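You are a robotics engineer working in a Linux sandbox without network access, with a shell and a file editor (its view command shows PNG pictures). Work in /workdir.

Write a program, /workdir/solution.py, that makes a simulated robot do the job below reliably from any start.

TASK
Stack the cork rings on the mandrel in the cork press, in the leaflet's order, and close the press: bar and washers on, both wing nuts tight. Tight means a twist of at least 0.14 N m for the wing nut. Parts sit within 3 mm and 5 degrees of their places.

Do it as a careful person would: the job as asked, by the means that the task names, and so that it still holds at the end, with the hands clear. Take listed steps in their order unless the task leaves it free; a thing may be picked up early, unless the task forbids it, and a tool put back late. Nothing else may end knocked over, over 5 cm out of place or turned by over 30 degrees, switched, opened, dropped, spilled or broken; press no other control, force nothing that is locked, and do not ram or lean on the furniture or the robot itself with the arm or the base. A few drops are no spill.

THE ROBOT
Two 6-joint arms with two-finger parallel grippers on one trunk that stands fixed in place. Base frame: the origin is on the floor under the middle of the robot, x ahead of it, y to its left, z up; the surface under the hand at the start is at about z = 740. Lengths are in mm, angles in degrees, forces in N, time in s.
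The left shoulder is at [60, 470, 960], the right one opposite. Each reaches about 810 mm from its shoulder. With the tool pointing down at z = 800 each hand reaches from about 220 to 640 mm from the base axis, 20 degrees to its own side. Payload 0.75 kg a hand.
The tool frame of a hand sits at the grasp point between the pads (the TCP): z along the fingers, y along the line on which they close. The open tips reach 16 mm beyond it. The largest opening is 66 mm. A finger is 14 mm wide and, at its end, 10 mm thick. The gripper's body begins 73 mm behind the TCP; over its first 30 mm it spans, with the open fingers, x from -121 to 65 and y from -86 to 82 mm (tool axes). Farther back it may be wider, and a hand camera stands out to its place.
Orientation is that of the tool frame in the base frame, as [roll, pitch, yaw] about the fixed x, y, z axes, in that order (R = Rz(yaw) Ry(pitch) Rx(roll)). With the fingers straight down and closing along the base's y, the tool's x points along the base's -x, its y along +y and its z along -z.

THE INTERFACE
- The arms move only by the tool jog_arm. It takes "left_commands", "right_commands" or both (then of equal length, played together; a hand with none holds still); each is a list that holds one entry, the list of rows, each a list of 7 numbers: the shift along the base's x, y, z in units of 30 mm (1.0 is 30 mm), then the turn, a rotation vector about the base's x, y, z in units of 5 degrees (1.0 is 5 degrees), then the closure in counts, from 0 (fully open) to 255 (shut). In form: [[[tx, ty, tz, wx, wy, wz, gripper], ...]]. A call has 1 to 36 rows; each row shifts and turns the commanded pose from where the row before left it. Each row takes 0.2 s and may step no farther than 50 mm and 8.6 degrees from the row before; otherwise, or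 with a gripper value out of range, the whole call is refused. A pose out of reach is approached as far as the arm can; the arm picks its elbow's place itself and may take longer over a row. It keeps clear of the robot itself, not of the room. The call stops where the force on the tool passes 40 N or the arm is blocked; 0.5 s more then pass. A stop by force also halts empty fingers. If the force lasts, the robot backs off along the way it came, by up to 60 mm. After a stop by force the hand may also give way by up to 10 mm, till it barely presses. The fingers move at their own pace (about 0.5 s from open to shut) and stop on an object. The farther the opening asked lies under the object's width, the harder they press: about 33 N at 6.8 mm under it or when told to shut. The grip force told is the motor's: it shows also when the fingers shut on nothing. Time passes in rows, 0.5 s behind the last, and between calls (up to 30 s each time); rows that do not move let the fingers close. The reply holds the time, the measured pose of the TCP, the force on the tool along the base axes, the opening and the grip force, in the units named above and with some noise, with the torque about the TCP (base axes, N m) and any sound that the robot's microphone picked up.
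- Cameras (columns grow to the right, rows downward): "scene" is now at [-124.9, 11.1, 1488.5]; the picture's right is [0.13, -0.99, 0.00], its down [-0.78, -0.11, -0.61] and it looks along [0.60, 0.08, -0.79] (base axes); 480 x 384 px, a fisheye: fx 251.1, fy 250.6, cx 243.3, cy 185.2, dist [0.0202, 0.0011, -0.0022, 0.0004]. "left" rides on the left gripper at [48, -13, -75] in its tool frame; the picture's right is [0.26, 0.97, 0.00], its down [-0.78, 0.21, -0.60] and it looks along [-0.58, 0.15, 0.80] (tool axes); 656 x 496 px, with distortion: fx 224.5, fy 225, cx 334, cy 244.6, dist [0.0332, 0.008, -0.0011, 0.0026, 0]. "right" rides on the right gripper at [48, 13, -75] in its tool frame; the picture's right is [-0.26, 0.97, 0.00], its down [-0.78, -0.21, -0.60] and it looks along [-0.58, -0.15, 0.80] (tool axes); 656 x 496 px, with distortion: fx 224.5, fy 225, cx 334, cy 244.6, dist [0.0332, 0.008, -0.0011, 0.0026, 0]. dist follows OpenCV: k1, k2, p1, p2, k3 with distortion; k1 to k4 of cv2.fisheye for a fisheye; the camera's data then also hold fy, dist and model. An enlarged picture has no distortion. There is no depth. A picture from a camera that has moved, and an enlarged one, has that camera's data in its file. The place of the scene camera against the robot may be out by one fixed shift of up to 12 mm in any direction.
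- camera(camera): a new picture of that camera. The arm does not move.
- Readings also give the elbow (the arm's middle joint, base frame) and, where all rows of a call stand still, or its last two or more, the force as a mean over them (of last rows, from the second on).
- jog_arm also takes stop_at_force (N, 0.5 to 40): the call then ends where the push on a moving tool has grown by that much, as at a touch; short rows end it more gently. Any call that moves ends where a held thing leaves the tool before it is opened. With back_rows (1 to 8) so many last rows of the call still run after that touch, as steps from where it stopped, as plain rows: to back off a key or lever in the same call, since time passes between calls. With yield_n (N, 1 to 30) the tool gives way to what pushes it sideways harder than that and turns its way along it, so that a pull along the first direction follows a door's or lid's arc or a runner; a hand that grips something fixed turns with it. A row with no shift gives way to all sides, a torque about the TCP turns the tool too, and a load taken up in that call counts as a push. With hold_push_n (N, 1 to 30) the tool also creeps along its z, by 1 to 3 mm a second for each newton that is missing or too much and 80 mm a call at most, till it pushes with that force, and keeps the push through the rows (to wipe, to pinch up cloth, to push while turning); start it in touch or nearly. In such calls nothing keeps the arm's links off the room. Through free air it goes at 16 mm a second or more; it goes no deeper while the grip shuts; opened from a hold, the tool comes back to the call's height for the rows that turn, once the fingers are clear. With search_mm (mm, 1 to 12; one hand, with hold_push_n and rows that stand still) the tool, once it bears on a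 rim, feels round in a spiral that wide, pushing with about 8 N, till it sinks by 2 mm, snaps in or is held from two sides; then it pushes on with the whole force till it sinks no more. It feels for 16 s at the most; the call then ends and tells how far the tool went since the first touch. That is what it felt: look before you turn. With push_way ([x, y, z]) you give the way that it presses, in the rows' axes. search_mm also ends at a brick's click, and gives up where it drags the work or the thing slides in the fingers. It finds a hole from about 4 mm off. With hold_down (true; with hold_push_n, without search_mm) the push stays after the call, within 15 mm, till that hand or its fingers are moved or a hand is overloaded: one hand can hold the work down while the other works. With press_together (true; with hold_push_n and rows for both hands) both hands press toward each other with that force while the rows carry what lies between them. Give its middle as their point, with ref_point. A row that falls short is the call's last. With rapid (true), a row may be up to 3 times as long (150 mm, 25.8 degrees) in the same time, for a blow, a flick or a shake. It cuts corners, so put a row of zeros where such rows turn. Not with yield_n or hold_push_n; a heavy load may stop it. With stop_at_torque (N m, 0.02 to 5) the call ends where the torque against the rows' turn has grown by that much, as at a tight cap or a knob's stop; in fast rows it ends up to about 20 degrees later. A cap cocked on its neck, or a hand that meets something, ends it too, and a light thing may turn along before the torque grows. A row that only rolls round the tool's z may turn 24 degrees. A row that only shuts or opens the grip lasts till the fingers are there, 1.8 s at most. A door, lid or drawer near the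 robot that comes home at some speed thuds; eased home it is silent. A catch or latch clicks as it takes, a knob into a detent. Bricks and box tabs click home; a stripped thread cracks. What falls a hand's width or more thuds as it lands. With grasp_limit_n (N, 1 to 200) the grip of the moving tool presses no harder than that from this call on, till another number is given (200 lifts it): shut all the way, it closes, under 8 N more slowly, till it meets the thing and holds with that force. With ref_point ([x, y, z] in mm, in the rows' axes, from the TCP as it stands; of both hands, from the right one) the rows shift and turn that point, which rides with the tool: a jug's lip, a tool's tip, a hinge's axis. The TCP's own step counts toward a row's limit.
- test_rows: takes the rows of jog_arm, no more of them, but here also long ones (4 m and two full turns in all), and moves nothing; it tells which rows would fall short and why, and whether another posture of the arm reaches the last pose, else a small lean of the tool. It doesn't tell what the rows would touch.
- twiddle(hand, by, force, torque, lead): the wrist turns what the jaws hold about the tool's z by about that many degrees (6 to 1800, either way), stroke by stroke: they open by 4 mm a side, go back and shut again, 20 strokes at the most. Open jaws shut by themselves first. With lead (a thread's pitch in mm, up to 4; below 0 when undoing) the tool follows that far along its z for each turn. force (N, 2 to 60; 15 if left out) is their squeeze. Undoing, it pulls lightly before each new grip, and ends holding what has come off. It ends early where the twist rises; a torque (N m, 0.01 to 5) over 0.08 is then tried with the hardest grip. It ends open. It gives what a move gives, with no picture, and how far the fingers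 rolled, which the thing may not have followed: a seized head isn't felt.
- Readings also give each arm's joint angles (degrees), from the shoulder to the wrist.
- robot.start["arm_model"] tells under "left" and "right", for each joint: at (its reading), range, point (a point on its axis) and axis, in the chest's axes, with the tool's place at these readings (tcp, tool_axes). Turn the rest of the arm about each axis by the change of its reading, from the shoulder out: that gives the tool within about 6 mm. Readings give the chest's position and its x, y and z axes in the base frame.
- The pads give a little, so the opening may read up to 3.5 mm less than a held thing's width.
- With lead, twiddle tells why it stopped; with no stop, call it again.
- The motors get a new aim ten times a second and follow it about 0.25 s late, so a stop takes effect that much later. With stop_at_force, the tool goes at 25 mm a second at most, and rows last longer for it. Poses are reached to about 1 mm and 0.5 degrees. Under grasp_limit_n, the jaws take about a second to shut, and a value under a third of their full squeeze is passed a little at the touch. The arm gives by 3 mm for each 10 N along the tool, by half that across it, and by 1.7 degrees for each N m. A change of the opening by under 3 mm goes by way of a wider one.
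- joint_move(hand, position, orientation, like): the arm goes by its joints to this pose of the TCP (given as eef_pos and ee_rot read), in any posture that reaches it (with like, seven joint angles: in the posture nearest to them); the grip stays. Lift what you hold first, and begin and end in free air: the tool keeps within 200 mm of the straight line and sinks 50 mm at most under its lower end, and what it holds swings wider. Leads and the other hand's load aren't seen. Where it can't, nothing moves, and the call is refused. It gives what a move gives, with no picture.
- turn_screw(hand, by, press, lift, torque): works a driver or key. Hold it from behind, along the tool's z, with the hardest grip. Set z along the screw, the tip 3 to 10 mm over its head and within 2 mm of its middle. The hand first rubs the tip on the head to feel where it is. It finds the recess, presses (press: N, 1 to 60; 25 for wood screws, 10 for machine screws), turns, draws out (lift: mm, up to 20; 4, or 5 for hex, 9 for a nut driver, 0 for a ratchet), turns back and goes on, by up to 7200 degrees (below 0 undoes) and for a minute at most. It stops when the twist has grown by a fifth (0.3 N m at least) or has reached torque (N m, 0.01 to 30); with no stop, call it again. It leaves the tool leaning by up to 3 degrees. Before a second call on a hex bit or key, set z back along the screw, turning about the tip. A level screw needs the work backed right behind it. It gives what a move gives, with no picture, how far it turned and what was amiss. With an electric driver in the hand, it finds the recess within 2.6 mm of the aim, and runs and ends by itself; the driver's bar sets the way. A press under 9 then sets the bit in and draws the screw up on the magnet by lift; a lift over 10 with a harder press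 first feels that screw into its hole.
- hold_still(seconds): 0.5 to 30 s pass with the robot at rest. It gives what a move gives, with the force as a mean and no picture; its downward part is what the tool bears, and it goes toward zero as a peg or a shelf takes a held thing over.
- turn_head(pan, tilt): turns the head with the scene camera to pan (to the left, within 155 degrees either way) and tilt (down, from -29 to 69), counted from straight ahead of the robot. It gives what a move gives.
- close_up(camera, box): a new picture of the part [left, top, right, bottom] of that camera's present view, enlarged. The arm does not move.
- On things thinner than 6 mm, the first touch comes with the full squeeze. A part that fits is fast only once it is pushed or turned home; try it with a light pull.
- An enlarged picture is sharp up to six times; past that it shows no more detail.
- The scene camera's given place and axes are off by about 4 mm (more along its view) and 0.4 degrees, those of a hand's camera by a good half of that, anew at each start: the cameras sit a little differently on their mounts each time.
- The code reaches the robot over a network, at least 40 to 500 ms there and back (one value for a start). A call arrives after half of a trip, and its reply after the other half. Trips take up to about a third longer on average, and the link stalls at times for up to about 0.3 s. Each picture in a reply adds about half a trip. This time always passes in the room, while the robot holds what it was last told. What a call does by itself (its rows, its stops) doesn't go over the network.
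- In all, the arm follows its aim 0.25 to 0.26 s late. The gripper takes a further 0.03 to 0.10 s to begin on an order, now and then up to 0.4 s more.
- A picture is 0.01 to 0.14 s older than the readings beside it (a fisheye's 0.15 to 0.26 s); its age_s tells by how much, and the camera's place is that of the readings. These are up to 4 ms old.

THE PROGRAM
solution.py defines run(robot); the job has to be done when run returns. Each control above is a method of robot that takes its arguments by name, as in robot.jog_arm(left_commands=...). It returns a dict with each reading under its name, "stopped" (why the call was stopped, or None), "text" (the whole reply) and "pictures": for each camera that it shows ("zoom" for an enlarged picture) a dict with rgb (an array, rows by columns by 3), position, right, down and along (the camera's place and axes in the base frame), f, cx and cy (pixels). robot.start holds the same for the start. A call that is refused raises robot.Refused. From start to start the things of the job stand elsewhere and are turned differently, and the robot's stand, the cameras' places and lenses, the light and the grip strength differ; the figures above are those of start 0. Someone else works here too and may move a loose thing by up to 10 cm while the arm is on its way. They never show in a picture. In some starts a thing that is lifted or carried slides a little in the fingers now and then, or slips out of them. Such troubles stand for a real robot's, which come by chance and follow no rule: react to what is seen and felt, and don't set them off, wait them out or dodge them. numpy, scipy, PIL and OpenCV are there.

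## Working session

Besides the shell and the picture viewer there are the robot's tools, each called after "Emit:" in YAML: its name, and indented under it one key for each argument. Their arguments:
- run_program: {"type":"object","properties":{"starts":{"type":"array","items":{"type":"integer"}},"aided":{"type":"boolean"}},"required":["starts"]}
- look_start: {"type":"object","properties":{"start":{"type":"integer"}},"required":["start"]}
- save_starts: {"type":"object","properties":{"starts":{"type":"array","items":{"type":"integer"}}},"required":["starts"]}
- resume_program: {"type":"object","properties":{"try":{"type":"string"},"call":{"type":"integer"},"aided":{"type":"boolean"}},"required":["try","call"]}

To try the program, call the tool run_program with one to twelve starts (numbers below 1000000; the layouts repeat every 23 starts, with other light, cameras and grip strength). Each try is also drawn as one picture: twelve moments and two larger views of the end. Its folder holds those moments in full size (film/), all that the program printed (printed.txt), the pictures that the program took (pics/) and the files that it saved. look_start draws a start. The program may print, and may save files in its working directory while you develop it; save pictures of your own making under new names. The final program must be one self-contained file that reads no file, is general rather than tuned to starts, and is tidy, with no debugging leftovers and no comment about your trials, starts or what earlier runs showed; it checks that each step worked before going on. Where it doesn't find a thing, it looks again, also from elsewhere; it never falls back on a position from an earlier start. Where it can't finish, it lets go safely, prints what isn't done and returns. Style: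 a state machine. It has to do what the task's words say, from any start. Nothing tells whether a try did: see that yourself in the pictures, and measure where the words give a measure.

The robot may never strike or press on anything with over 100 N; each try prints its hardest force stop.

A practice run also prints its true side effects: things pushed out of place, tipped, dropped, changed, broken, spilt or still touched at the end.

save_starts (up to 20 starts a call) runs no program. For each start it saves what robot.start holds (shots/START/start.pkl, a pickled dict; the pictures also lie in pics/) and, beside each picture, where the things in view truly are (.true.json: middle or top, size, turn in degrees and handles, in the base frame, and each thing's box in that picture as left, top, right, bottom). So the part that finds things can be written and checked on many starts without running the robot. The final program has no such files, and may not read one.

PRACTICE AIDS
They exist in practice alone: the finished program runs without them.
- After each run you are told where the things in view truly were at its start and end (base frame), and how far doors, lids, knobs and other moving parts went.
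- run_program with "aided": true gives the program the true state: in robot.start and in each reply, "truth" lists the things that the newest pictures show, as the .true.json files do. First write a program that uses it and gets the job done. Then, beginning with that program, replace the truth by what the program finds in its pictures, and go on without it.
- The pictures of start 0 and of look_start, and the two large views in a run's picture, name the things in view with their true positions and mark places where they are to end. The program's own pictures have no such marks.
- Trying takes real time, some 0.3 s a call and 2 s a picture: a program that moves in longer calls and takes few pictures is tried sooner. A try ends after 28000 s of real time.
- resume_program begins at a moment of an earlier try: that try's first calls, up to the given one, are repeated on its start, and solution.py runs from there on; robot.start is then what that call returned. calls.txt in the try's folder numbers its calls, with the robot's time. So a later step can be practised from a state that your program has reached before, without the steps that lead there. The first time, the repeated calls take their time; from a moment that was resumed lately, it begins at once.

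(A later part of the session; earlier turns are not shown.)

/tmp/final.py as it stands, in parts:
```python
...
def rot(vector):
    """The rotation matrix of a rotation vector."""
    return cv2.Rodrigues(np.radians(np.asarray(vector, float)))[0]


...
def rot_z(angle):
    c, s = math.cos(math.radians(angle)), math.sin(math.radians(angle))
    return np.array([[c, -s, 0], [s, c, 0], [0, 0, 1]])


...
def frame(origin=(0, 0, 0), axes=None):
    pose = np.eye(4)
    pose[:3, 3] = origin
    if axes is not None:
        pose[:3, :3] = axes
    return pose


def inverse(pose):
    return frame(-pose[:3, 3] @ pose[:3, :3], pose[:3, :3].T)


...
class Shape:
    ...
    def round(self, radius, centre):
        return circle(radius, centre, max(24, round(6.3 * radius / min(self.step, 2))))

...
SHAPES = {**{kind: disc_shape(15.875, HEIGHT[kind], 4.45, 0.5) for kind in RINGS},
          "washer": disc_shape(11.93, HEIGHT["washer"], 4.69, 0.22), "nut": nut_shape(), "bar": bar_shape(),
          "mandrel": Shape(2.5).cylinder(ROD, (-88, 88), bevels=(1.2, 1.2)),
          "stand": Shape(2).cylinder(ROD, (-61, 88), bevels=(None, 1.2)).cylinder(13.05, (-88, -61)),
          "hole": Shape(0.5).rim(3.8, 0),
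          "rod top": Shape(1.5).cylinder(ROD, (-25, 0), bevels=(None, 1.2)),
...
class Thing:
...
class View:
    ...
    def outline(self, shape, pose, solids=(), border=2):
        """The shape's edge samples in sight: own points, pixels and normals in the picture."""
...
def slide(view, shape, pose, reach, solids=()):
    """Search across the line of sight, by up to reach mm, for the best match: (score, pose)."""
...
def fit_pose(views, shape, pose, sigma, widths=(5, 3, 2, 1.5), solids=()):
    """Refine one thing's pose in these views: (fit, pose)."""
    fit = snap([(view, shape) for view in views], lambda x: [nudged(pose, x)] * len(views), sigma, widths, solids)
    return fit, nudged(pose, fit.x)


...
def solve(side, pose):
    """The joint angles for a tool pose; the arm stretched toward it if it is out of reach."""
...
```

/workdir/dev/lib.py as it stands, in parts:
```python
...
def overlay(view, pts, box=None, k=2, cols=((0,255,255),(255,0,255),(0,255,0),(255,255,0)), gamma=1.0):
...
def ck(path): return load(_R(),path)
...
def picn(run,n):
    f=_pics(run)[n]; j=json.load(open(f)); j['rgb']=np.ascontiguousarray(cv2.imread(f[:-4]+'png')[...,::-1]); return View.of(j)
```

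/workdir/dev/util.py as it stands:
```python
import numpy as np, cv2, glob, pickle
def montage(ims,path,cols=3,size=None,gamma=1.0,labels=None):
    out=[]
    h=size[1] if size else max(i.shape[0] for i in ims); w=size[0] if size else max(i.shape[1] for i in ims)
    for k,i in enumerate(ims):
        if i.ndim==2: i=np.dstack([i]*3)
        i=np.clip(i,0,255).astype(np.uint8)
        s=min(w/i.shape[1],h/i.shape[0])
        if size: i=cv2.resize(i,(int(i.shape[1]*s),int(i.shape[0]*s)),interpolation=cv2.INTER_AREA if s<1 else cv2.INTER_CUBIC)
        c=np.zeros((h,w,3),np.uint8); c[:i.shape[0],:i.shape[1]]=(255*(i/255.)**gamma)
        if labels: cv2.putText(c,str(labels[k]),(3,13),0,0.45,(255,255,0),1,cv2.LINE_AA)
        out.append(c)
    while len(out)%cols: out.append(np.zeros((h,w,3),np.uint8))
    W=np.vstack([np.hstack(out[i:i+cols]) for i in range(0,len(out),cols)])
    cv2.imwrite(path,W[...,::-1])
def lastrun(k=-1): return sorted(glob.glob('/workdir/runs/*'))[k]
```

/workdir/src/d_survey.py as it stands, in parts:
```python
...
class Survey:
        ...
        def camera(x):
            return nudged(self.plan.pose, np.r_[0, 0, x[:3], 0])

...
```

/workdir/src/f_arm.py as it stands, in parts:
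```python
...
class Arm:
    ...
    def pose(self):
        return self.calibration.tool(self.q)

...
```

View /workdir/pics/a.jpg

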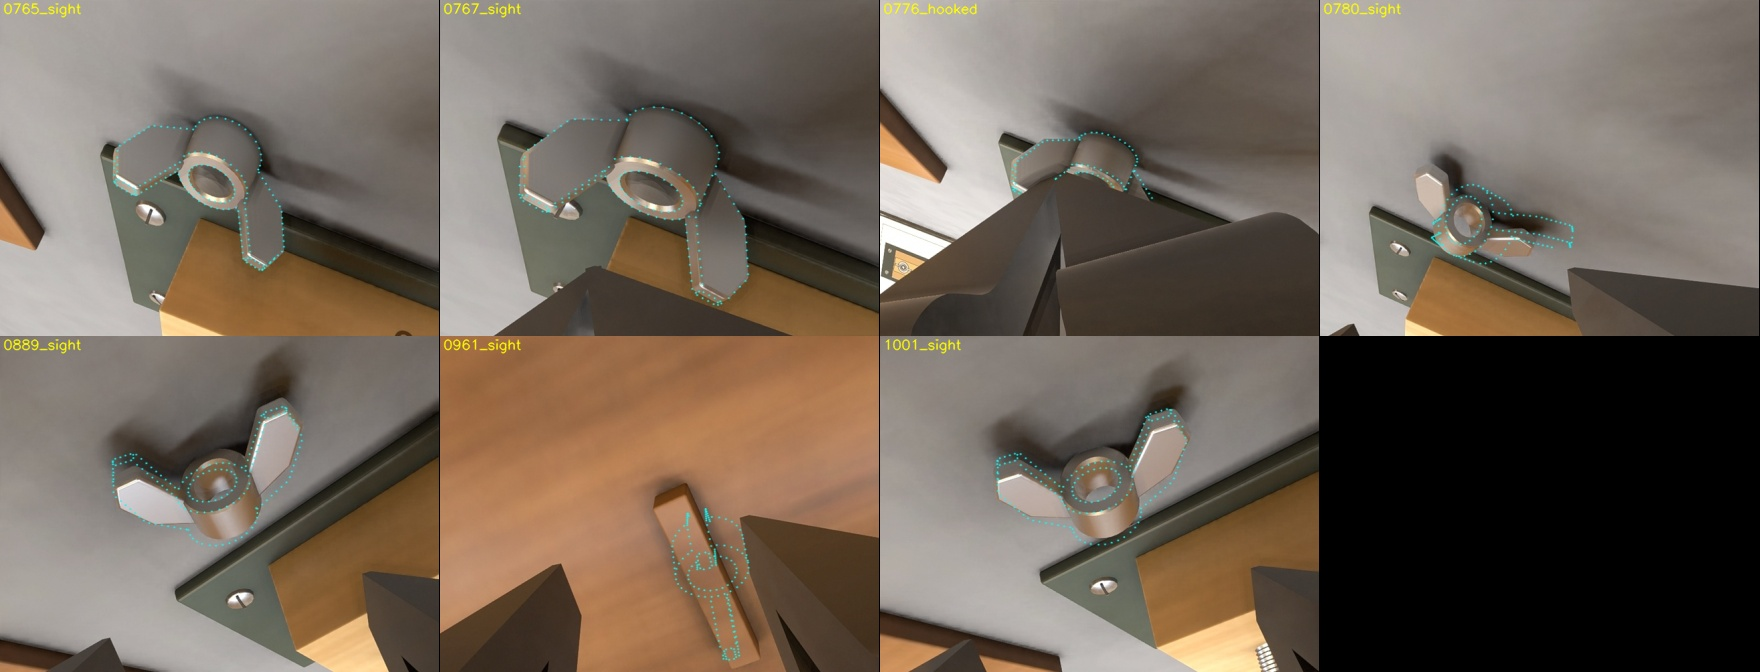

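```bash
cd /workdir/dev; export OMP_NUM_THREADS=1 OPENBLAS_NUM_THREADS=1; cat > t5.py <<'E'
from lib import *
from lib import _pics
run='033_start51'; ims=[]
for n,ckn in ((780,'0758'),(889,'0883'),(1001,'0996')):
    job=ck(f'{run}/ck/{ckn}*'); arm=job.arms[1]
    v=picn(run,n)
    tool=v.pose@inverse(arm.calibration.mount); q=solve('right',tool)
    v.pose=arm.calibration.camera(q)
    c=np.array([411,-154,748.]); res=[]
    t=time.process_time()
    G=[frame(c,rot_z(yaw)@rot([tilt,0,0])@rot_z(roll)) for yaw in range(0,360,15) for tilt in (90,117) for roll in (-18,0,18)]
    slid=sorted((slide(v,SHAPES['nut'],p,10) for p in G),key=lambda s:-s[0])
    for s,p in slid[:6]:
        fit,p2=fit_pose([v],SHAPES['nut'],p,[4,4,3,8,8,8],(8,5,3,2,1.5))
        th=Thing('nut',p2); res.append((fit.score,th))
        print(n,round(s,3),round(Thing('nut',p).tilt),'->',round(fit.score,2),round(th.tilt),'roll',round(np.degrees(np.arcsin(p2[2,0]))),th.place,[round(s.low[2],1) for s in th.solids])
    th=max(res,key=lambda r:r[0])[1]; ims.append(overlay(v,[v.outline(th.shape,th.pose)[1]],k=1)); print(time.process_time()-t)
montage(ims,'/workdir/pics/a.jpg',3,(600,454))
E
python3 t5.py
```

```text
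780 0.523 117 -> 0.43 116 roll 0 [ 416.61 -156.8   749.5 ] [np.float64(741.0), np.float64(741.7), np.float64(741.7)]
780 0.488 90 -> 0.62 91 roll 1 [ 408.34 -153.83  746.91] [np.float64(739.4), np.float64(744.8), np.float64(745.1)]
780 0.457 117 -> 0.33 119 roll -18 [ 411.7  -154.28  746.21] [np.float64(737.7), np.float64(741.7), np.float64(732.8)]
780 0.436 117 -> 0.34 116 roll 5 [ 414.69 -154.6   752.7 ] [np.float64(744.2), np.float64(743.6), np.float64(745.9)]
780 0.39 117 -> 0.28 113 roll -20 [ 407.16 -154.46  747.17] [np.float64(738.7), np.float64(744.4), np.float64(734.2)]
780 0.382 117 -> 0.29 113 roll 17 [ 416.11 -143.48  747.39] [np.float64(738.9), np.float64(735.3), np.float64(743.7)]
8.057750590000001
889 0.473 90 -> 0.57 90 roll 0 [ 411.5  -153.5   745.66] [np.float64(738.2), np.float64(743.8), np.float64(744.0)]
889 0.353 90 -> 0.44 91 roll -16 [ 410.57 -153.03  746.74] [np.float64(739.3), np.float64(746.9), np.float64(740.0)]
889 0.323 117 -> 0.27 117 roll -5 [ 411.12 -153.24  750.4 ] [np.float64(741.9), np.float64(743.4), np.float64(740.8)]
889 0.306 117 -> 0.24 119 roll 18 [ 412.   -152.32  750.03] [np.float64(741.5), np.float64(736.5), np.float64(745.6)]
889 0.306 90 -> 0.34 92 roll 19 [ 410.44 -152.96  746.88] [np.float64(739.3), np.float64(738.9), np.float64(747.4)]
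889 0.305 117 -> 0.25 115 roll -14 [ 409.06 -151.78  738.77] [np.float64(730.3), np.float64(734.2), np.float64(727.0)]
18.367175818
1001 0.487 90 -> 0.6 91 roll 1 [ 409.95 -153.12  745.39] [np.float64(737.9), np.float64(743.2), np.float64(743.7)]
1001 0.339 117 -> 0.27 118 roll 15 [ 418.18 -153.19  750.54] [np.float64(742.1), np.float64(738.0), np.float64(745.6)]
1001 0.327 117 -> 0.26 117 roll -20 [ 417.52 -148.58  749.51] [np.float64(741.0), np.float64(745.9), np.float64(736.0)]
1001 0.318 117 -> 0.3 116 roll -16 [ 416.99 -148.12  749.65] [np.float64(741.2), np.float64(745.5), np.float64(737.2)]
1001 0.316 90 -> 0.32 92 roll 14 [ 409.89 -153.    745.48] [np.float64(737.9), np.float64(739.1), np.float64(745.3)]
1001 0.306 90 -> 0.36 92 roll -17 [ 409.32 -152.81  745.99] [np.float64(738.4), np.float64(746.3), np.float64(738.6)]
15.250752234999997
```

```bash
cd /workdir; cat > solution.py <<'E'
def run(robot):
    def grip(opening, n=4, **kw):
        c = int(round(255 * (1 - opening / 66)))
        r = robot.jog_arm(right_commands=[[[0, 0, 0, 0, 0, 0, c]] * n], **kw)
        print(opening, kw, '->', r['right_opening'], r['right_finger_force'], r['t'], r['right_eef_pos'], (r['stopped'] or '')[:60])
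    print(robot.start['right_opening'])
    for seq in ((4.8, 0, 0), (0, 0), (4.8, 0), (0,), (3, 0), (8, 0)):
        for o in seq: grip(o)
        grip(20)
    grip(0, grasp_limit_n=30); grip(0); grip(20); grip(0, grasp_limit_n=15); grip(0, grasp_limit_n=200); grip(20); grip(0)
E
```

```text
(no output)
```

Emit:
resume_program:
  try: "033_start67"
  call: 55

```text
start 67: the program ran to its end; ended at 205 s after 25 calls; force stops 0; side effects: cork mandrel is still touched; picture: runs/034_start67/film.png
truly, at the start (base frame, mm): burl cork ring middle [603.0, 204.0, 746.0], turned -119.0 degrees; burl cork ring middle [657.0, 272.0, 746.0], turned -151.0 degrees; trim cork ring middle [329.0, 247.0, 743.0], turned -169.0 degrees; plain cork ring middle [582.0, -60.0, 746.0], turned -10.0 degrees; plain cork ring middle [341.0, 12.0, 746.0], turned 51.0 degrees; plain cork ring middle [622.0, 40.0, 746.0], turned -140.0 degrees; trim cork ring middle [575.0, 396.0, 743.0], turned 168.0 degrees; plain cork ring middle [462.0, 85.0, 758.0], turned -7.0 degrees; plain cork ring middle [341.0, 366.0, 746.0], turned 27.0 degrees; plain cork ring middle [479.0, 364.0, 746.0], turned 63.0 degrees; trim cork ring middle [329.0, 139.0, 743.0], turned -31.0 degrees; burl cork ring middle [429.0, 142.0, 754.0], turned 157.0 degrees; press bar middle [356.0, -310.0, 757.0], turned 20.0 degrees; wide washer middle [474.0, -435.0, 741.0], turned 124.0 degrees; wide washer middle [631.0, -159.0, 741.0], turned -130.0 degrees; wing nut middle [407.0, -219.0, 757.0], turned 92.0 degrees
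truly, at the end (base frame, mm): burl cork ring middle [603.0, 204.0, 746.0], turned -119.0 degrees; burl cork ring middle [657.0, 272.0, 746.0], turned -151.0 degrees; trim cork ring middle [329.0, 247.0, 743.0], turned -169.0 degrees; plain cork ring middle [582.0, -60.0, 746.0], turned -10.0 degrees; plain cork ring middle [341.0, 12.0, 746.0], turned 51.0 degrees; plain cork ring middle [622.0, 40.0, 746.0], turned -140.0 degrees; trim cork ring middle [575.0, 396.0, 743.0], turned 168.0 degrees; plain cork ring middle [462.0, 85.0, 758.0], turned -7.0 degrees; plain cork ring middle [341.0, 366.0, 746.0], turned 27.0 degrees; plain cork ring middle [479.0, 364.0, 746.0], turned 63.0 degrees; trim cork ring middle [329.0, 139.0, 743.0], turned -31.0 degrees; burl cork ring middle [429.0, 142.0, 754.0], turned 157.0 degrees; steel mandrel middle [531.0, -386.0, 836.0], turned 92.0 degrees; press bar middle [353.0, -308.0, 757.0], turned 22.0 degrees; wing nut middle [405.0, -216.0, 757.0], turned 91.0 degrees; hardware board middle [462.0, -317.0, 758.0], turned -89.0 degrees
20.3
4.8 {} -> 6.2 2.2 149.3 [537.3, -395.8, 819.1] 
0 {} -> 6.3 2.6 155.7 [536.4, -396.0, 817.7] 
0 {} -> 6.3 2.4 157.4 [536.4, -396.0, 817.6] 
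20 {} -> 20.3 0.1 159.3 [536.3, -395.4, 817.7] 
0 {} -> 4.9 20.8 161.2 [536.3, -395.4, 817.5] 
0 {} -> 4.9 20.9 162.9 [536.3, -395.4, 817.5] 
20 {} -> 19.9 0.0 164.8 [536.0, -395.3, 817.2] 
4.8 {} -> 5.8 3.6 166.7 [537.9, -395.5, 816.7] 
0 {} -> 5.8 3.8 173.2 [537.5, -395.3, 816.4] 
20 {} -> 20.0 0.1 175.1 [534.6, -395.5, 815.2] 
0 {} -> 4.8 21.1 177.0 [534.7, -395.6, 815.1] 
20 {} -> 20.1 0.1 178.9 [534.5, -395.5, 814.9] 
3 {} -> 5.4 6.6 181.0 [534.6, -395.6, 814.7] 
0 {} -> 5.0 20.4 182.7 [536.6, -395.1, 815.2] 
20 {} -> 20.1 0.1 185.6 [533.6, -394.8, 814.4] 
8 {} -> 8.1 0.2 187.5 [533.9, -394.6, 814.8] 
0 {} -> 5.1 21.2 189.4 [534.0, -394.4, 814.9] 
20 {} -> 20.0 0.0 191.3 [534.3, -394.0, 815.1] 
0 {'grasp_limit_n': 30} -> 5.3 21.3 193.2 [534.4, -394.0, 815.3] 
0 {} -> 5.3 21.3 194.8 [534.5, -394.0, 815.3] 
20 {} -> 20.2 0.0 196.7 [534.4, -391.9, 817.3] 
0 {'grasp_limit_n': 15} -> 5.3 12.6 198.8 [534.4, -391.9, 817.3] 
0 {'grasp_limit_n': 200} -> 4.8 20.6 200.5 [534.4, -391.8, 817.3] 
20 {} -> 20.1 0.1 202.4 [534.5, -391.8, 817.3] 
0 {} -> 5.1 21.1 204.3 [534.6, -391.8, 817.3]
```

```bash
cat /workdir/runs/034*/printed.txt
```

```text
20.3
4.8 {} -> 6.2 2.2 149.3 [537.3, -395.8, 819.1] 
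0 {} -> 6.3 2.6 155.7 [536.4, -396.0, 817.7] 
0 {} -> 6.3 2.4 157.4 [536.4, -396.0, 817.6] 
20 {} -> 20.3 0.1 159.3 [536.3, -395.4, 817.7] 
0 {} -> 4.9 20.8 161.2 [536.3, -395.4, 817.5] 
0 {} -> 4.9 20.9 162.9 [536.3, -395.4, 817.5] 
20 {} -> 19.9 0.0 164.8 [536.0, -395.3, 817.2] 
4.8 {} -> 5.8 3.6 166.7 [537.9, -395.5, 816.7] 
0 {} -> 5.8 3.8 173.2 [537.5, -395.3, 816.4] 
20 {} -> 20.0 0.1 175.1 [534.6, -395.5, 815.2] 
0 {} -> 4.8 21.1 177.0 [534.7, -395.6, 815.1] 
20 {} -> 20.1 0.1 178.9 [534.5, -395.5, 814.9] 
3 {} -> 5.4 6.6 181.0 [534.6, -395.6, 814.7] 
0 {} -> 5.0 20.4 182.7 [536.6, -395.1, 815.2] 
20 {} -> 20.1 0.1 185.6 [533.6, -394.8, 814.4] 
8 {} -> 8.1 0.2 187.5 [533.9, -394.6, 814.8] 
0 {} -> 5.1 21.2 189.4 [534.0, -394.4, 814.9] 
20 {} -> 20.0 0.0 191.3 [534.3, -394.0, 815.1] 
0 {'grasp_limit_n': 30} -> 5.3 21.3 193.2 [534.4, -394.0, 815.3] 
0 {} -> 5.3 21.3 194.8 [534.5, -394.0, 815.3] 
20 {} -> 20.2 0.0 196.7 [534.4, -391.9, 817.3] 
0 {'grasp_limit_n': 15} -> 5.3 12.6 198.8 [534.4, -391.9, 817.3] 
0 {'grasp_limit_n': 200} -> 4.8 20.6 200.5 [534.4, -391.8, 817.3] 
20 {} -> 20.1 0.1 202.4 [534.5, -391.8, 817.3] 
0 {} -> 5.1 21.1 204.3 [534.6, -391.8, 817.3] 
```

```bash
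cd /workdir; wc -l src/*.py; cat src/f_arm.py
```

```text
   153 src/a_geometry.py
   181 src/b_shapes.py
   205 src/c_view.py
   395 src/d_survey.py
   185 src/e_kinematics.py
   363 src/f_arm.py
   520 src/g_plan.py
   198 src/h_hand.py
   551 src/i_job.py
  2751 total
# ---------------------------------------------------------------------------------------------
# One arm: its body, its motions and its camera.
# ---------------------------------------------------------------------------------------------

WIDEST, TIP = 66.0, 16.0


def block(xs, ys, zs):
    return Shape(1).box(xs, ys, zs, drawn=False).solids[0]


def finger_shape(side):
    """A finger in the tool's axes, with the inner edge of its tip at y = 0."""
    def section(back):
        xs, ys = (-1.5 - 0.357 * back, 8.5 + 0.193 * back), (0.101 * back - 0.1, min(1.6 + 0.451 * back, 26))
        return np.array([(xs[i], side * ys[k], TIP - back) for i, k in ((0, 0), (1, 0), (1, 1), (0, 1))])

    tip, near, pocket = section(0), section(22), np.array([2.25, side * 1.7, -1.74])
    shape = Shape(1.0).draw(segment(tip[0], tip[1], 0.8), *(segment(tip[k], near[k], 1) for k in range(3)),
                            *(segment(pocket, pocket + 0.6 * (near[k] - tip[k]), 1.3) for k in range(2)))
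    shape.solids.append(Solid(np.concatenate([tip, section(54), section(72), section(72) - 17 * UP])))
    return shape


FINGERS = {side: finger_shape(side) for side in (-1, 1)}
# The pads make a fingertip blunter to the touch than it looks.
PAD_X, PAD_THICKNESS = (-6.0, 8.3), 8.4
PADDED = {side: Solid([*shape.solids[0].corners, *((x, side * PAD_THICKNESS, TIP) for x in PAD_X), (PAD_X[0], 0, TIP)])
          for side, shape in FINGERS.items()}
HAND_BODY = [block((-35, 30), (-84, 84), (-105, -73)), block((28, 65), (-30, 30), (-100, -73)),
             block((-121, -35), (-32, 32), (-160, -97)), block((-40, 35), (-45, 45), (-225, -105))]
FOREARM_BODY = block((-30, 30), (-35, 35), (0, FOREARM))


def fingers(tool, opening, padded=True):
    return [(PADDED[side] if padded else shape.solids[0]).at(tool @ frame([0, side * opening / 2, 0]))
            for side, shape in FINGERS.items()]


class Obstacles:
    """Solids to be kept clear of."""

    def __init__(self, solids):
        self.solids = solids
        self.low, self.high = (np.array([getattr(s, end) for s in self.solids]).reshape(-1, 3)
                               for end in ("low", "high"))

    def distance(self, solid, enough, heeded=True):
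        """The solid's distance from the nearest of those heeded, up to enough."""
        near = (np.maximum(self.low - solid.high, solid.low - self.high) < enough).all(1) & heeded
        return min([enough, *(solid.gap(self.solids[k]) for k in np.flatnonzero(near))])

    def gap(self, solid, enough, floor=True):
        """The solid's distance from them and the table, up to enough; without floor, all under it is ignored."""
        above = solid.low[2] - TABLE
        return min(above if floor or above < -1 else enough,
                   self.distance(solid, enough, floor | (self.high[:, 2] > solid.low[2] + 1)))

    def finger_room(self, tool, opening, enough=20, floor=True):
        return min(self.gap(solid, enough, floor) for solid in fingers(tool, opening))

    def body_room(self, side, tool, enough=25):
        forearm = FOREARM_BODY.at(links(side, solve(side, tool))[1])
        return min(self.gap(solid, enough) for solid in (forearm, *(solid.at(tool) for solid in HAND_BODY)))

    def room(self, side, tool, opening, enough):
        return self.finger_room(tool, opening, enough), self.body_room(side, tool, enough)


# The robot's platform, and the other arm when it is parked.
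OWN_BODY = {side: Obstacles([block((-200, 190), (-700, 700), (600, 835)),
                             block((-60, 170), (-350 * sign, -560 * sign), (835, 1300)),
                             block((-100, 360), (-350 * sign, -560 * sign), (1060, 1450))])
            for side, sign in SIDES.items()}


def cramped(side, q, least=6):
    """Whether the arm would come so near to the robot's own body that it refuses to move."""
    _, fore, tool = links(side, q)
    body = (FOREARM_BODY.at(fore), *(solid.at(tool) for solid in HAND_BODY), *fingers(tool, WIDEST))
    return any(OWN_BODY[side].distance(solid, least) < least for solid in body)


def effort(side, q):
    """What a posture costs; infinite if the arm can't take it."""
    cost = strain(q)
    return np.inf if cost < np.inf and cramped(side, q) else cost


class Arm:
    """Moves one hand to true poses. The joints stick, so their slack is tracked and taken up."""

    SLACK = np.array([0.12, 0.95, 0.4, 0.1, 0.13, 0.13])
    SAG = np.array([2.5, 5, 6, 6, 5, 6])   # the most that a free joint rests off its command
    FREE, PRESSING = 5, 7                  # the most bearing in free air, and the least that is sure to be a touch

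    def __init__(self, robot, side):
        self.robot, self.side = robot, side
        self.read(robot.start)
        self.lens = View.of(robot.start["pictures"][side])
        self.calibration = Calibration(side, inverse(forward(side, self.q)) @ self.lens.pose)
        self.aim = forward(side, self.q)   # the commanded pose
        self.slack, self.closure = np.zeros(6), 0
        self.mounted = False               # whether the camera's place on the hand is known
        self.load, self.width = None, 0    # the thing in the fingers, in the tool's frame, and its width there

    def read(self, reply):
        self.angles = reply[f"{self.side}_joint angles"]
        self.q = np.array(self.angles, float)[[0, 1, 3, 4, 5, 6]]
        self.q[[0, 3, 5]] *= -SIDES[self.side]
        self.opening = reply[f"{self.side}_opening"]
        self.force = np.array(reply.get(f"{self.side}_mean force", reply[f"{self.side}_wrist_force"]))
        self.torque = np.array(reply[f"{self.side}_ft_torque"])
        self.stopped = reply.get("stopped")

    @property
    def pose(self):
        return self.calibration.tool(self.q)

    @property
    def held(self):
        """The thing in the fingers, in the base frame."""
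        return Thing(self.load.kind, self.pose @ self.load.pose)

    @property
    def holding(self):
        return self.load is not None and max(self.width - 4, 0.8) < self.opening < self.width + 1.5

    @property
    def bearing(self):
        """The downward push that the shoulder's motor gives, its friction included, in N."""
        upper, _, tool = links(self.side, self.q)
        arm = (tool[:3, 3] - upper[:3, 3]) / 1000
        return -(np.cross(arm, self.force) + self.torque) @ upper[:3, 1] / np.hypot(*arm[:2])

    def jog(self, steps, **options):
        """Play steps (shift in mm, turn in degrees) of the commanded pose; tells whether all were played."""
        rows = [[*map(float, np.divide(step, [30, 30, 30, 5, 5, 5])), self.closure] for step in steps]
        for lot in np.array_split(np.arange(len(rows)), -(-len(rows) // 36)):
            self.read(self.robot.jog_arm(**{f"{self.side}_commands": [[rows[k] for k in lot]]}, **options))
            if self.stopped:
                self.aim, self.slack = forward(self.side, self.q), np.zeros(6)
                return False
            for k in lot:
                self.aim = nudged(self.aim, steps[k])
        return True

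    def anchor(self):
        """In free air, command the aim outright: from then on it is known exactly, until a stop."""
        angles = Rotation.from_matrix(self.aim[:3, :3]).as_euler("xyz", degrees=True)
        self.read(self.robot.joint_move(hand=self.side, position=self.aim[:3, 3].tolist(),
                                        orientation=angles.tolist(), like=list(self.angles)))

    def relax(self):
        """Bring the commands to the middle of the joints' slack, where the arm doesn't creep."""
        middle = forward(self.side, solve(self.side, self.aim) - self.slack)
        self.jog([difference(middle, self.aim)])
        self.slack = np.zeros(6)

    def roll(self, angle, pace=23, **options):
        """Turn the last joint alone, by about pace degrees a row."""
        count = int(abs(angle) / pace) + 1
        return self.jog([np.r_[0, 0, 0, self.aim[:3, 2] * angle / count]] * count, **options)

    def follow(self, postures, rest=2, touch=False, **options):
        """Go through these postures, one to a row, each joint's command leading it by its slack.

        With touch the shoulder keeps what it has fallen behind, and so presses a little harder each time.
        """
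        start, lead, aim, steps = self.q, self.slack, self.aim, []
        sag = np.clip(wrap(solve(self.side, aim) - start - lead), -self.SAG, self.SAG)
        low, high = -self.SLACK, self.SLACK.copy()
        if touch:
            high[1] = max(high[1], lead[1])
        for before, posture in zip([start, *postures], postures):
            lead = np.clip(lead + 25 * (posture - before), low, high)
            last, aim = aim, forward(self.side, posture + sag + lead)
            step = difference(aim, last)
            parts = int(max(np.linalg.norm(step[:3]) / 48, np.linalg.norm(step[3:]) / 8.4)) + 1
            steps += [step / parts] * parts
        done = self.jog(steps + [np.zeros(6)] * rest, **options)
        if done:
            behind = lead + postures[-1] - self.q
            moved = np.abs(self.q - start) > 0.25
            self.slack = behind if touch else np.where(moved, lead, np.clip(behind, -self.SLACK, self.SLACK))
            record(self, start, postures, lead, touch)
        return done

    @staticmethod
    def eased(count):
        share = np.arange(1, count + 1) / count
        return 0.3 * share + 0.7 * share * share * (3 - 2 * share)

    def swing_to(self, q, pace=30):
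        """Go straight in joint space, by about pace mm a row."""
        way = difference(forward(self.side, q), forward(self.side, self.q))
        length = max(np.linalg.norm(way[:3]), 5 * np.linalg.norm(way[3:]), 3 * np.abs(q - self.q).max())
        return self.follow([self.q + share * (q - self.q) for share in self.eased(int(length / pace) + 2)])

    def line(self, pose, pace, eased=True):
        """The postures on the straight way to a true tool pose, about pace mm apart."""
        start = forward(self.side, self.q)
        way = difference(forward(self.side, self.calibration.joints(pose)), start)
        count = int(max(np.linalg.norm(way[:3]), 3 * np.linalg.norm(way[3:])) / pace) + 1
        shares = self.eased(count) if eased else np.arange(1, count + 1) / count
        return [solve(self.side, nudged(start, share * way)) for share in shares]

    def glide(self, pose, pace=8, **options):
        return self.follow(self.line(pose, pace, not options), **options)

    def rub(self, pose):
        """Go straight to a true tool pose, pressing down lightly all the way."""
        return self.follow([q + np.eye(6)[1] for q in (self.q, *self.line(pose, 4, False))])

    def levers(self, point, rise):
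        """The joint changes for a unit nudge of a point of the hand, sparing the sticky joints."""
        def travel(q):
            return difference(forward(self.side, q) @ frame(point), forward(self.side, self.q) @ frame(point))

        yaw = 8 if self.load and self.load.kind == "bar" else 1
        weights = np.array([10, 10, 10 * rise, 1, 1, yaw])[:, None]
        free = [0, 1, 3, 4, 5] if rise else [0, 3, 4, 5]
        slope = jacobian(travel, self.q, np.full(6, 0.01))[1][:, free] * weights
        change = np.zeros((6, 6))
        change[free] = np.linalg.solve(slope.T @ slope + 0.3 * np.eye(len(free)), (slope * weights).T)
        return change

    def fall(self, point):
        """How a point of the hand moves for each degree that the shoulder alone lowers it."""
        return apply(self.calibration.tool(self.q + np.eye(6)[1]), point) - apply(self.pose, point)

    def sink(self, nudge, point, press=0):
        """Nudge a point of the hand softly downward, wrist first; the shoulder then presses so many mm farther."""
        change = self.levers(point, True) @ nudge
        down = np.eye(6)[1] * max(change[1] - press / self.fall(point)[2], 0)
        change[1] = 0
        return self.follow([self.q + change + share * down for share in np.linspace(0, 1, int(down[1] / 0.25) + 2)],
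                           touch=True)

    def set_down(self, pose, point):
        """From just above, bring a point of the hand down on what lies under its place in that pose."""
        press = 2.5 + 4.5 * (span(pose[:3, 3], shoulder(self.side)) / 600) ** 2
        return self.sink(np.r_[apply(pose, point) - apply(self.pose, point), 0, 0, 0], point, press)

    def settle(self, pose, point=(0, 0, 0), level=0.5, height=1.0, tries=8):
        """Bring the hand to a true pose, with that point of it to within level and height mm, unless it touches."""
        for _ in range(tries):
            miss = difference(pose @ frame(point), self.pose @ frame(point))
            if np.linalg.norm(miss[:3]) > 4 or np.linalg.norm(miss[3:]) > 1.6:
                done = self.glide(pose, 5)
            elif np.hypot(*miss[:2]) > level or abs(miss[2]) > height:
                done = self.follow([self.q + self.levers(point, abs(miss[2]) > 0.6 * height) @ miss])
            else:
                return True
            if not done or self.bearing > self.PRESSING:
                return False
        return np.linalg.norm(miss[:3]) < 2 * (level + height)

    def grip(self, opening):
        """Set the fingers' opening; 0 shuts them on whatever is between them."""
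        self.closure = int(round(255 * np.clip(1 - opening / WIDEST, 0, 1)))
        return self.jog([np.zeros(6)] * 4)

    def clear_way(self, a, b, ends, obstacles, margin):
        """Whether the hand and its load keep clear from posture a to b; near the ends, less room will do."""
        length = 8 * np.abs(b - a)[:3].max() + 3 * np.abs(b - a)[3:].max()
        for share in np.linspace(0, 1, int(length / min(15, 2 * margin)) + 2):
            q = a + share * (b - a)
            tool = self.calibration.tool(q)
            need = min(margin, 0.25 * min(np.linalg.norm(tool[:3, 3] - end) for end in ends) - 2)
            load = Thing(self.load.kind, tool @ self.load.pose).solids if self.load else []
            if (min(*obstacles.room(self.side, tool, self.opening, margin),
                    *(obstacles.gap(solid, margin) for solid in load)) < need
                    or cramped(self.side, q, min(need + 2, 8))):
                return False
        return True

    def raised(self, q, z, drawn_in=0):
        """A posture like q with the tool at least at the height z, drawn in as far as that takes."""
        tool = forward(self.side, q)
        inward = unit((shoulder(self.side) - tool[:3, 3]) * [1, 1, 0])
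        for back in range(drawn_in, 300, 20):
            above = solve(self.side, shifted(tool, max(z - tool[2, 3], 0) * UP + back * inward))
            if above[2] > JOINT_LOW[2] + 5:
                break
        if np.abs(above - q)[[3, 5]].max() > 60:
            above[[3, 5]] = q[[3, 5]]
        return np.clip(above, JOINT_LOW, JOINT_HIGH)

    def lifts(self, q):
        """Ways from a posture up into free air: none, straight up, or first to one side."""
        ways = [[self.raised(q, z, back)] for z in (830, 900, 990, 1060, 1130) for back in (0, 100)]
        for way in range(0, 360, 30):
            aside = solve(self.side, shifted(forward(self.side, q), rot_z(way) @ [90, 0, 40]))
            if strain(aside, 2) < np.inf and np.abs(aside - q).max() < 45:
                ways.append([aside, self.raised(aside, 1020)])
        return [[]] + ways

    def route(self, goal, obstacles):
        """The shortest of a few ways up, over and down to the goal posture that keeps clear."""
        ends = [self.calibration.tool(q)[:3, 3] for q in (self.q, goal)]

        @cache
        def clear(a, b, margin):
            return self.clear_way(np.array(a), np.array(b), ends, obstacles, margin)

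        def length(way):
            return np.linalg.norm(np.diff(way, axis=0) * [1, 1, 1, 0.4, 0.4, 0.3], axis=1).sum() + 5 * len(way)

        ways = sorted(([self.q, *up, *down[::-1], goal] for up, down in product(self.lifts(self.q), self.lifts(goal))),
                      key=length)
        for margin in (25, 12, 5):
            for way in ways:
                legs = [(tuple(a), tuple(b)) for a, b in zip(way, way[1:])]
                if all(clear(*leg, margin) for leg in (legs[-1], *legs)):
                    return way[1:]
        return None

    def travel(self, pose, obstacles):
        """Go to a true tool pose through free air, halting shortly before it; tells whether the hand got there."""
        way = self.route(self.calibration.joints(pose), obstacles)
        if way is None:
            return False
        before = [self.q, *way][-2]
        if np.abs(way[-1] - before).max() > 25:
            way.insert(-1, 0.2 * before + 0.8 * way[-1])
        if not all(self.swing_to(q, 22 if self.load else 30) for q in way):
            return False
        return self.off(pose) < 4 or self.off(pose) < 45 and self.glide(pose) and self.off(pose) < 10

    def off(self, pose):
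        return np.linalg.norm(pose[:3, 3] - self.pose[:3, 3])

    def look(self, points=None, border=0):
        """A picture from the hand: wide, or enlarged to hold these points and border mm round them."""
        self.lens.pose = self.calibration.camera(self.q)
        if points is None:
            view = View.of(self.robot.camera(camera=self.side)["pictures"][self.side])
        else:
            pixels, size = self.lens.project(points), np.array(self.lens.rgb.shape[1::-1])
            extent = np.ptp(pixels, axis=0) + 2 * border * self.lens.scale(np.mean(points, 0))
            half = size / 2 * np.clip((extent / size).max(), 1 / 5, 0.8)
            middle = np.clip((pixels.min(0) + pixels.max(0)) / 2, half, size - half)
            box = [int(round(value)) for value in (*(middle - half), *(middle + half))]
            view = View.of(self.robot.close_up(camera=self.side, box=box)["pictures"]["zoom"])
        view.pose = self.lens.pose
        view.blinds = fingers(self.pose, self.opening, False)
        if self.load and points is None:
            view.blinds += self.held.solids
        return view

    def find_fingers(self):
        """Learn how the camera sits on the hand from how it sees the fingertips."""
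        items, offsets = [], []
        for opening in (26, WIDEST):
            self.grip(opening)
            view = self.look(apply(self.pose, [[0, -opening / 2, 0], [0, opening / 2, 0]]), 22)
            view.pose, view.blinds = self.calibration.mount, []
            items += [(view, shape) for shape in FINGERS.values()]
            offsets += [frame([0, side * self.opening / 2, 0]) for side in FINGERS]
        return self.calibration.register_mount(items, offsets)
```

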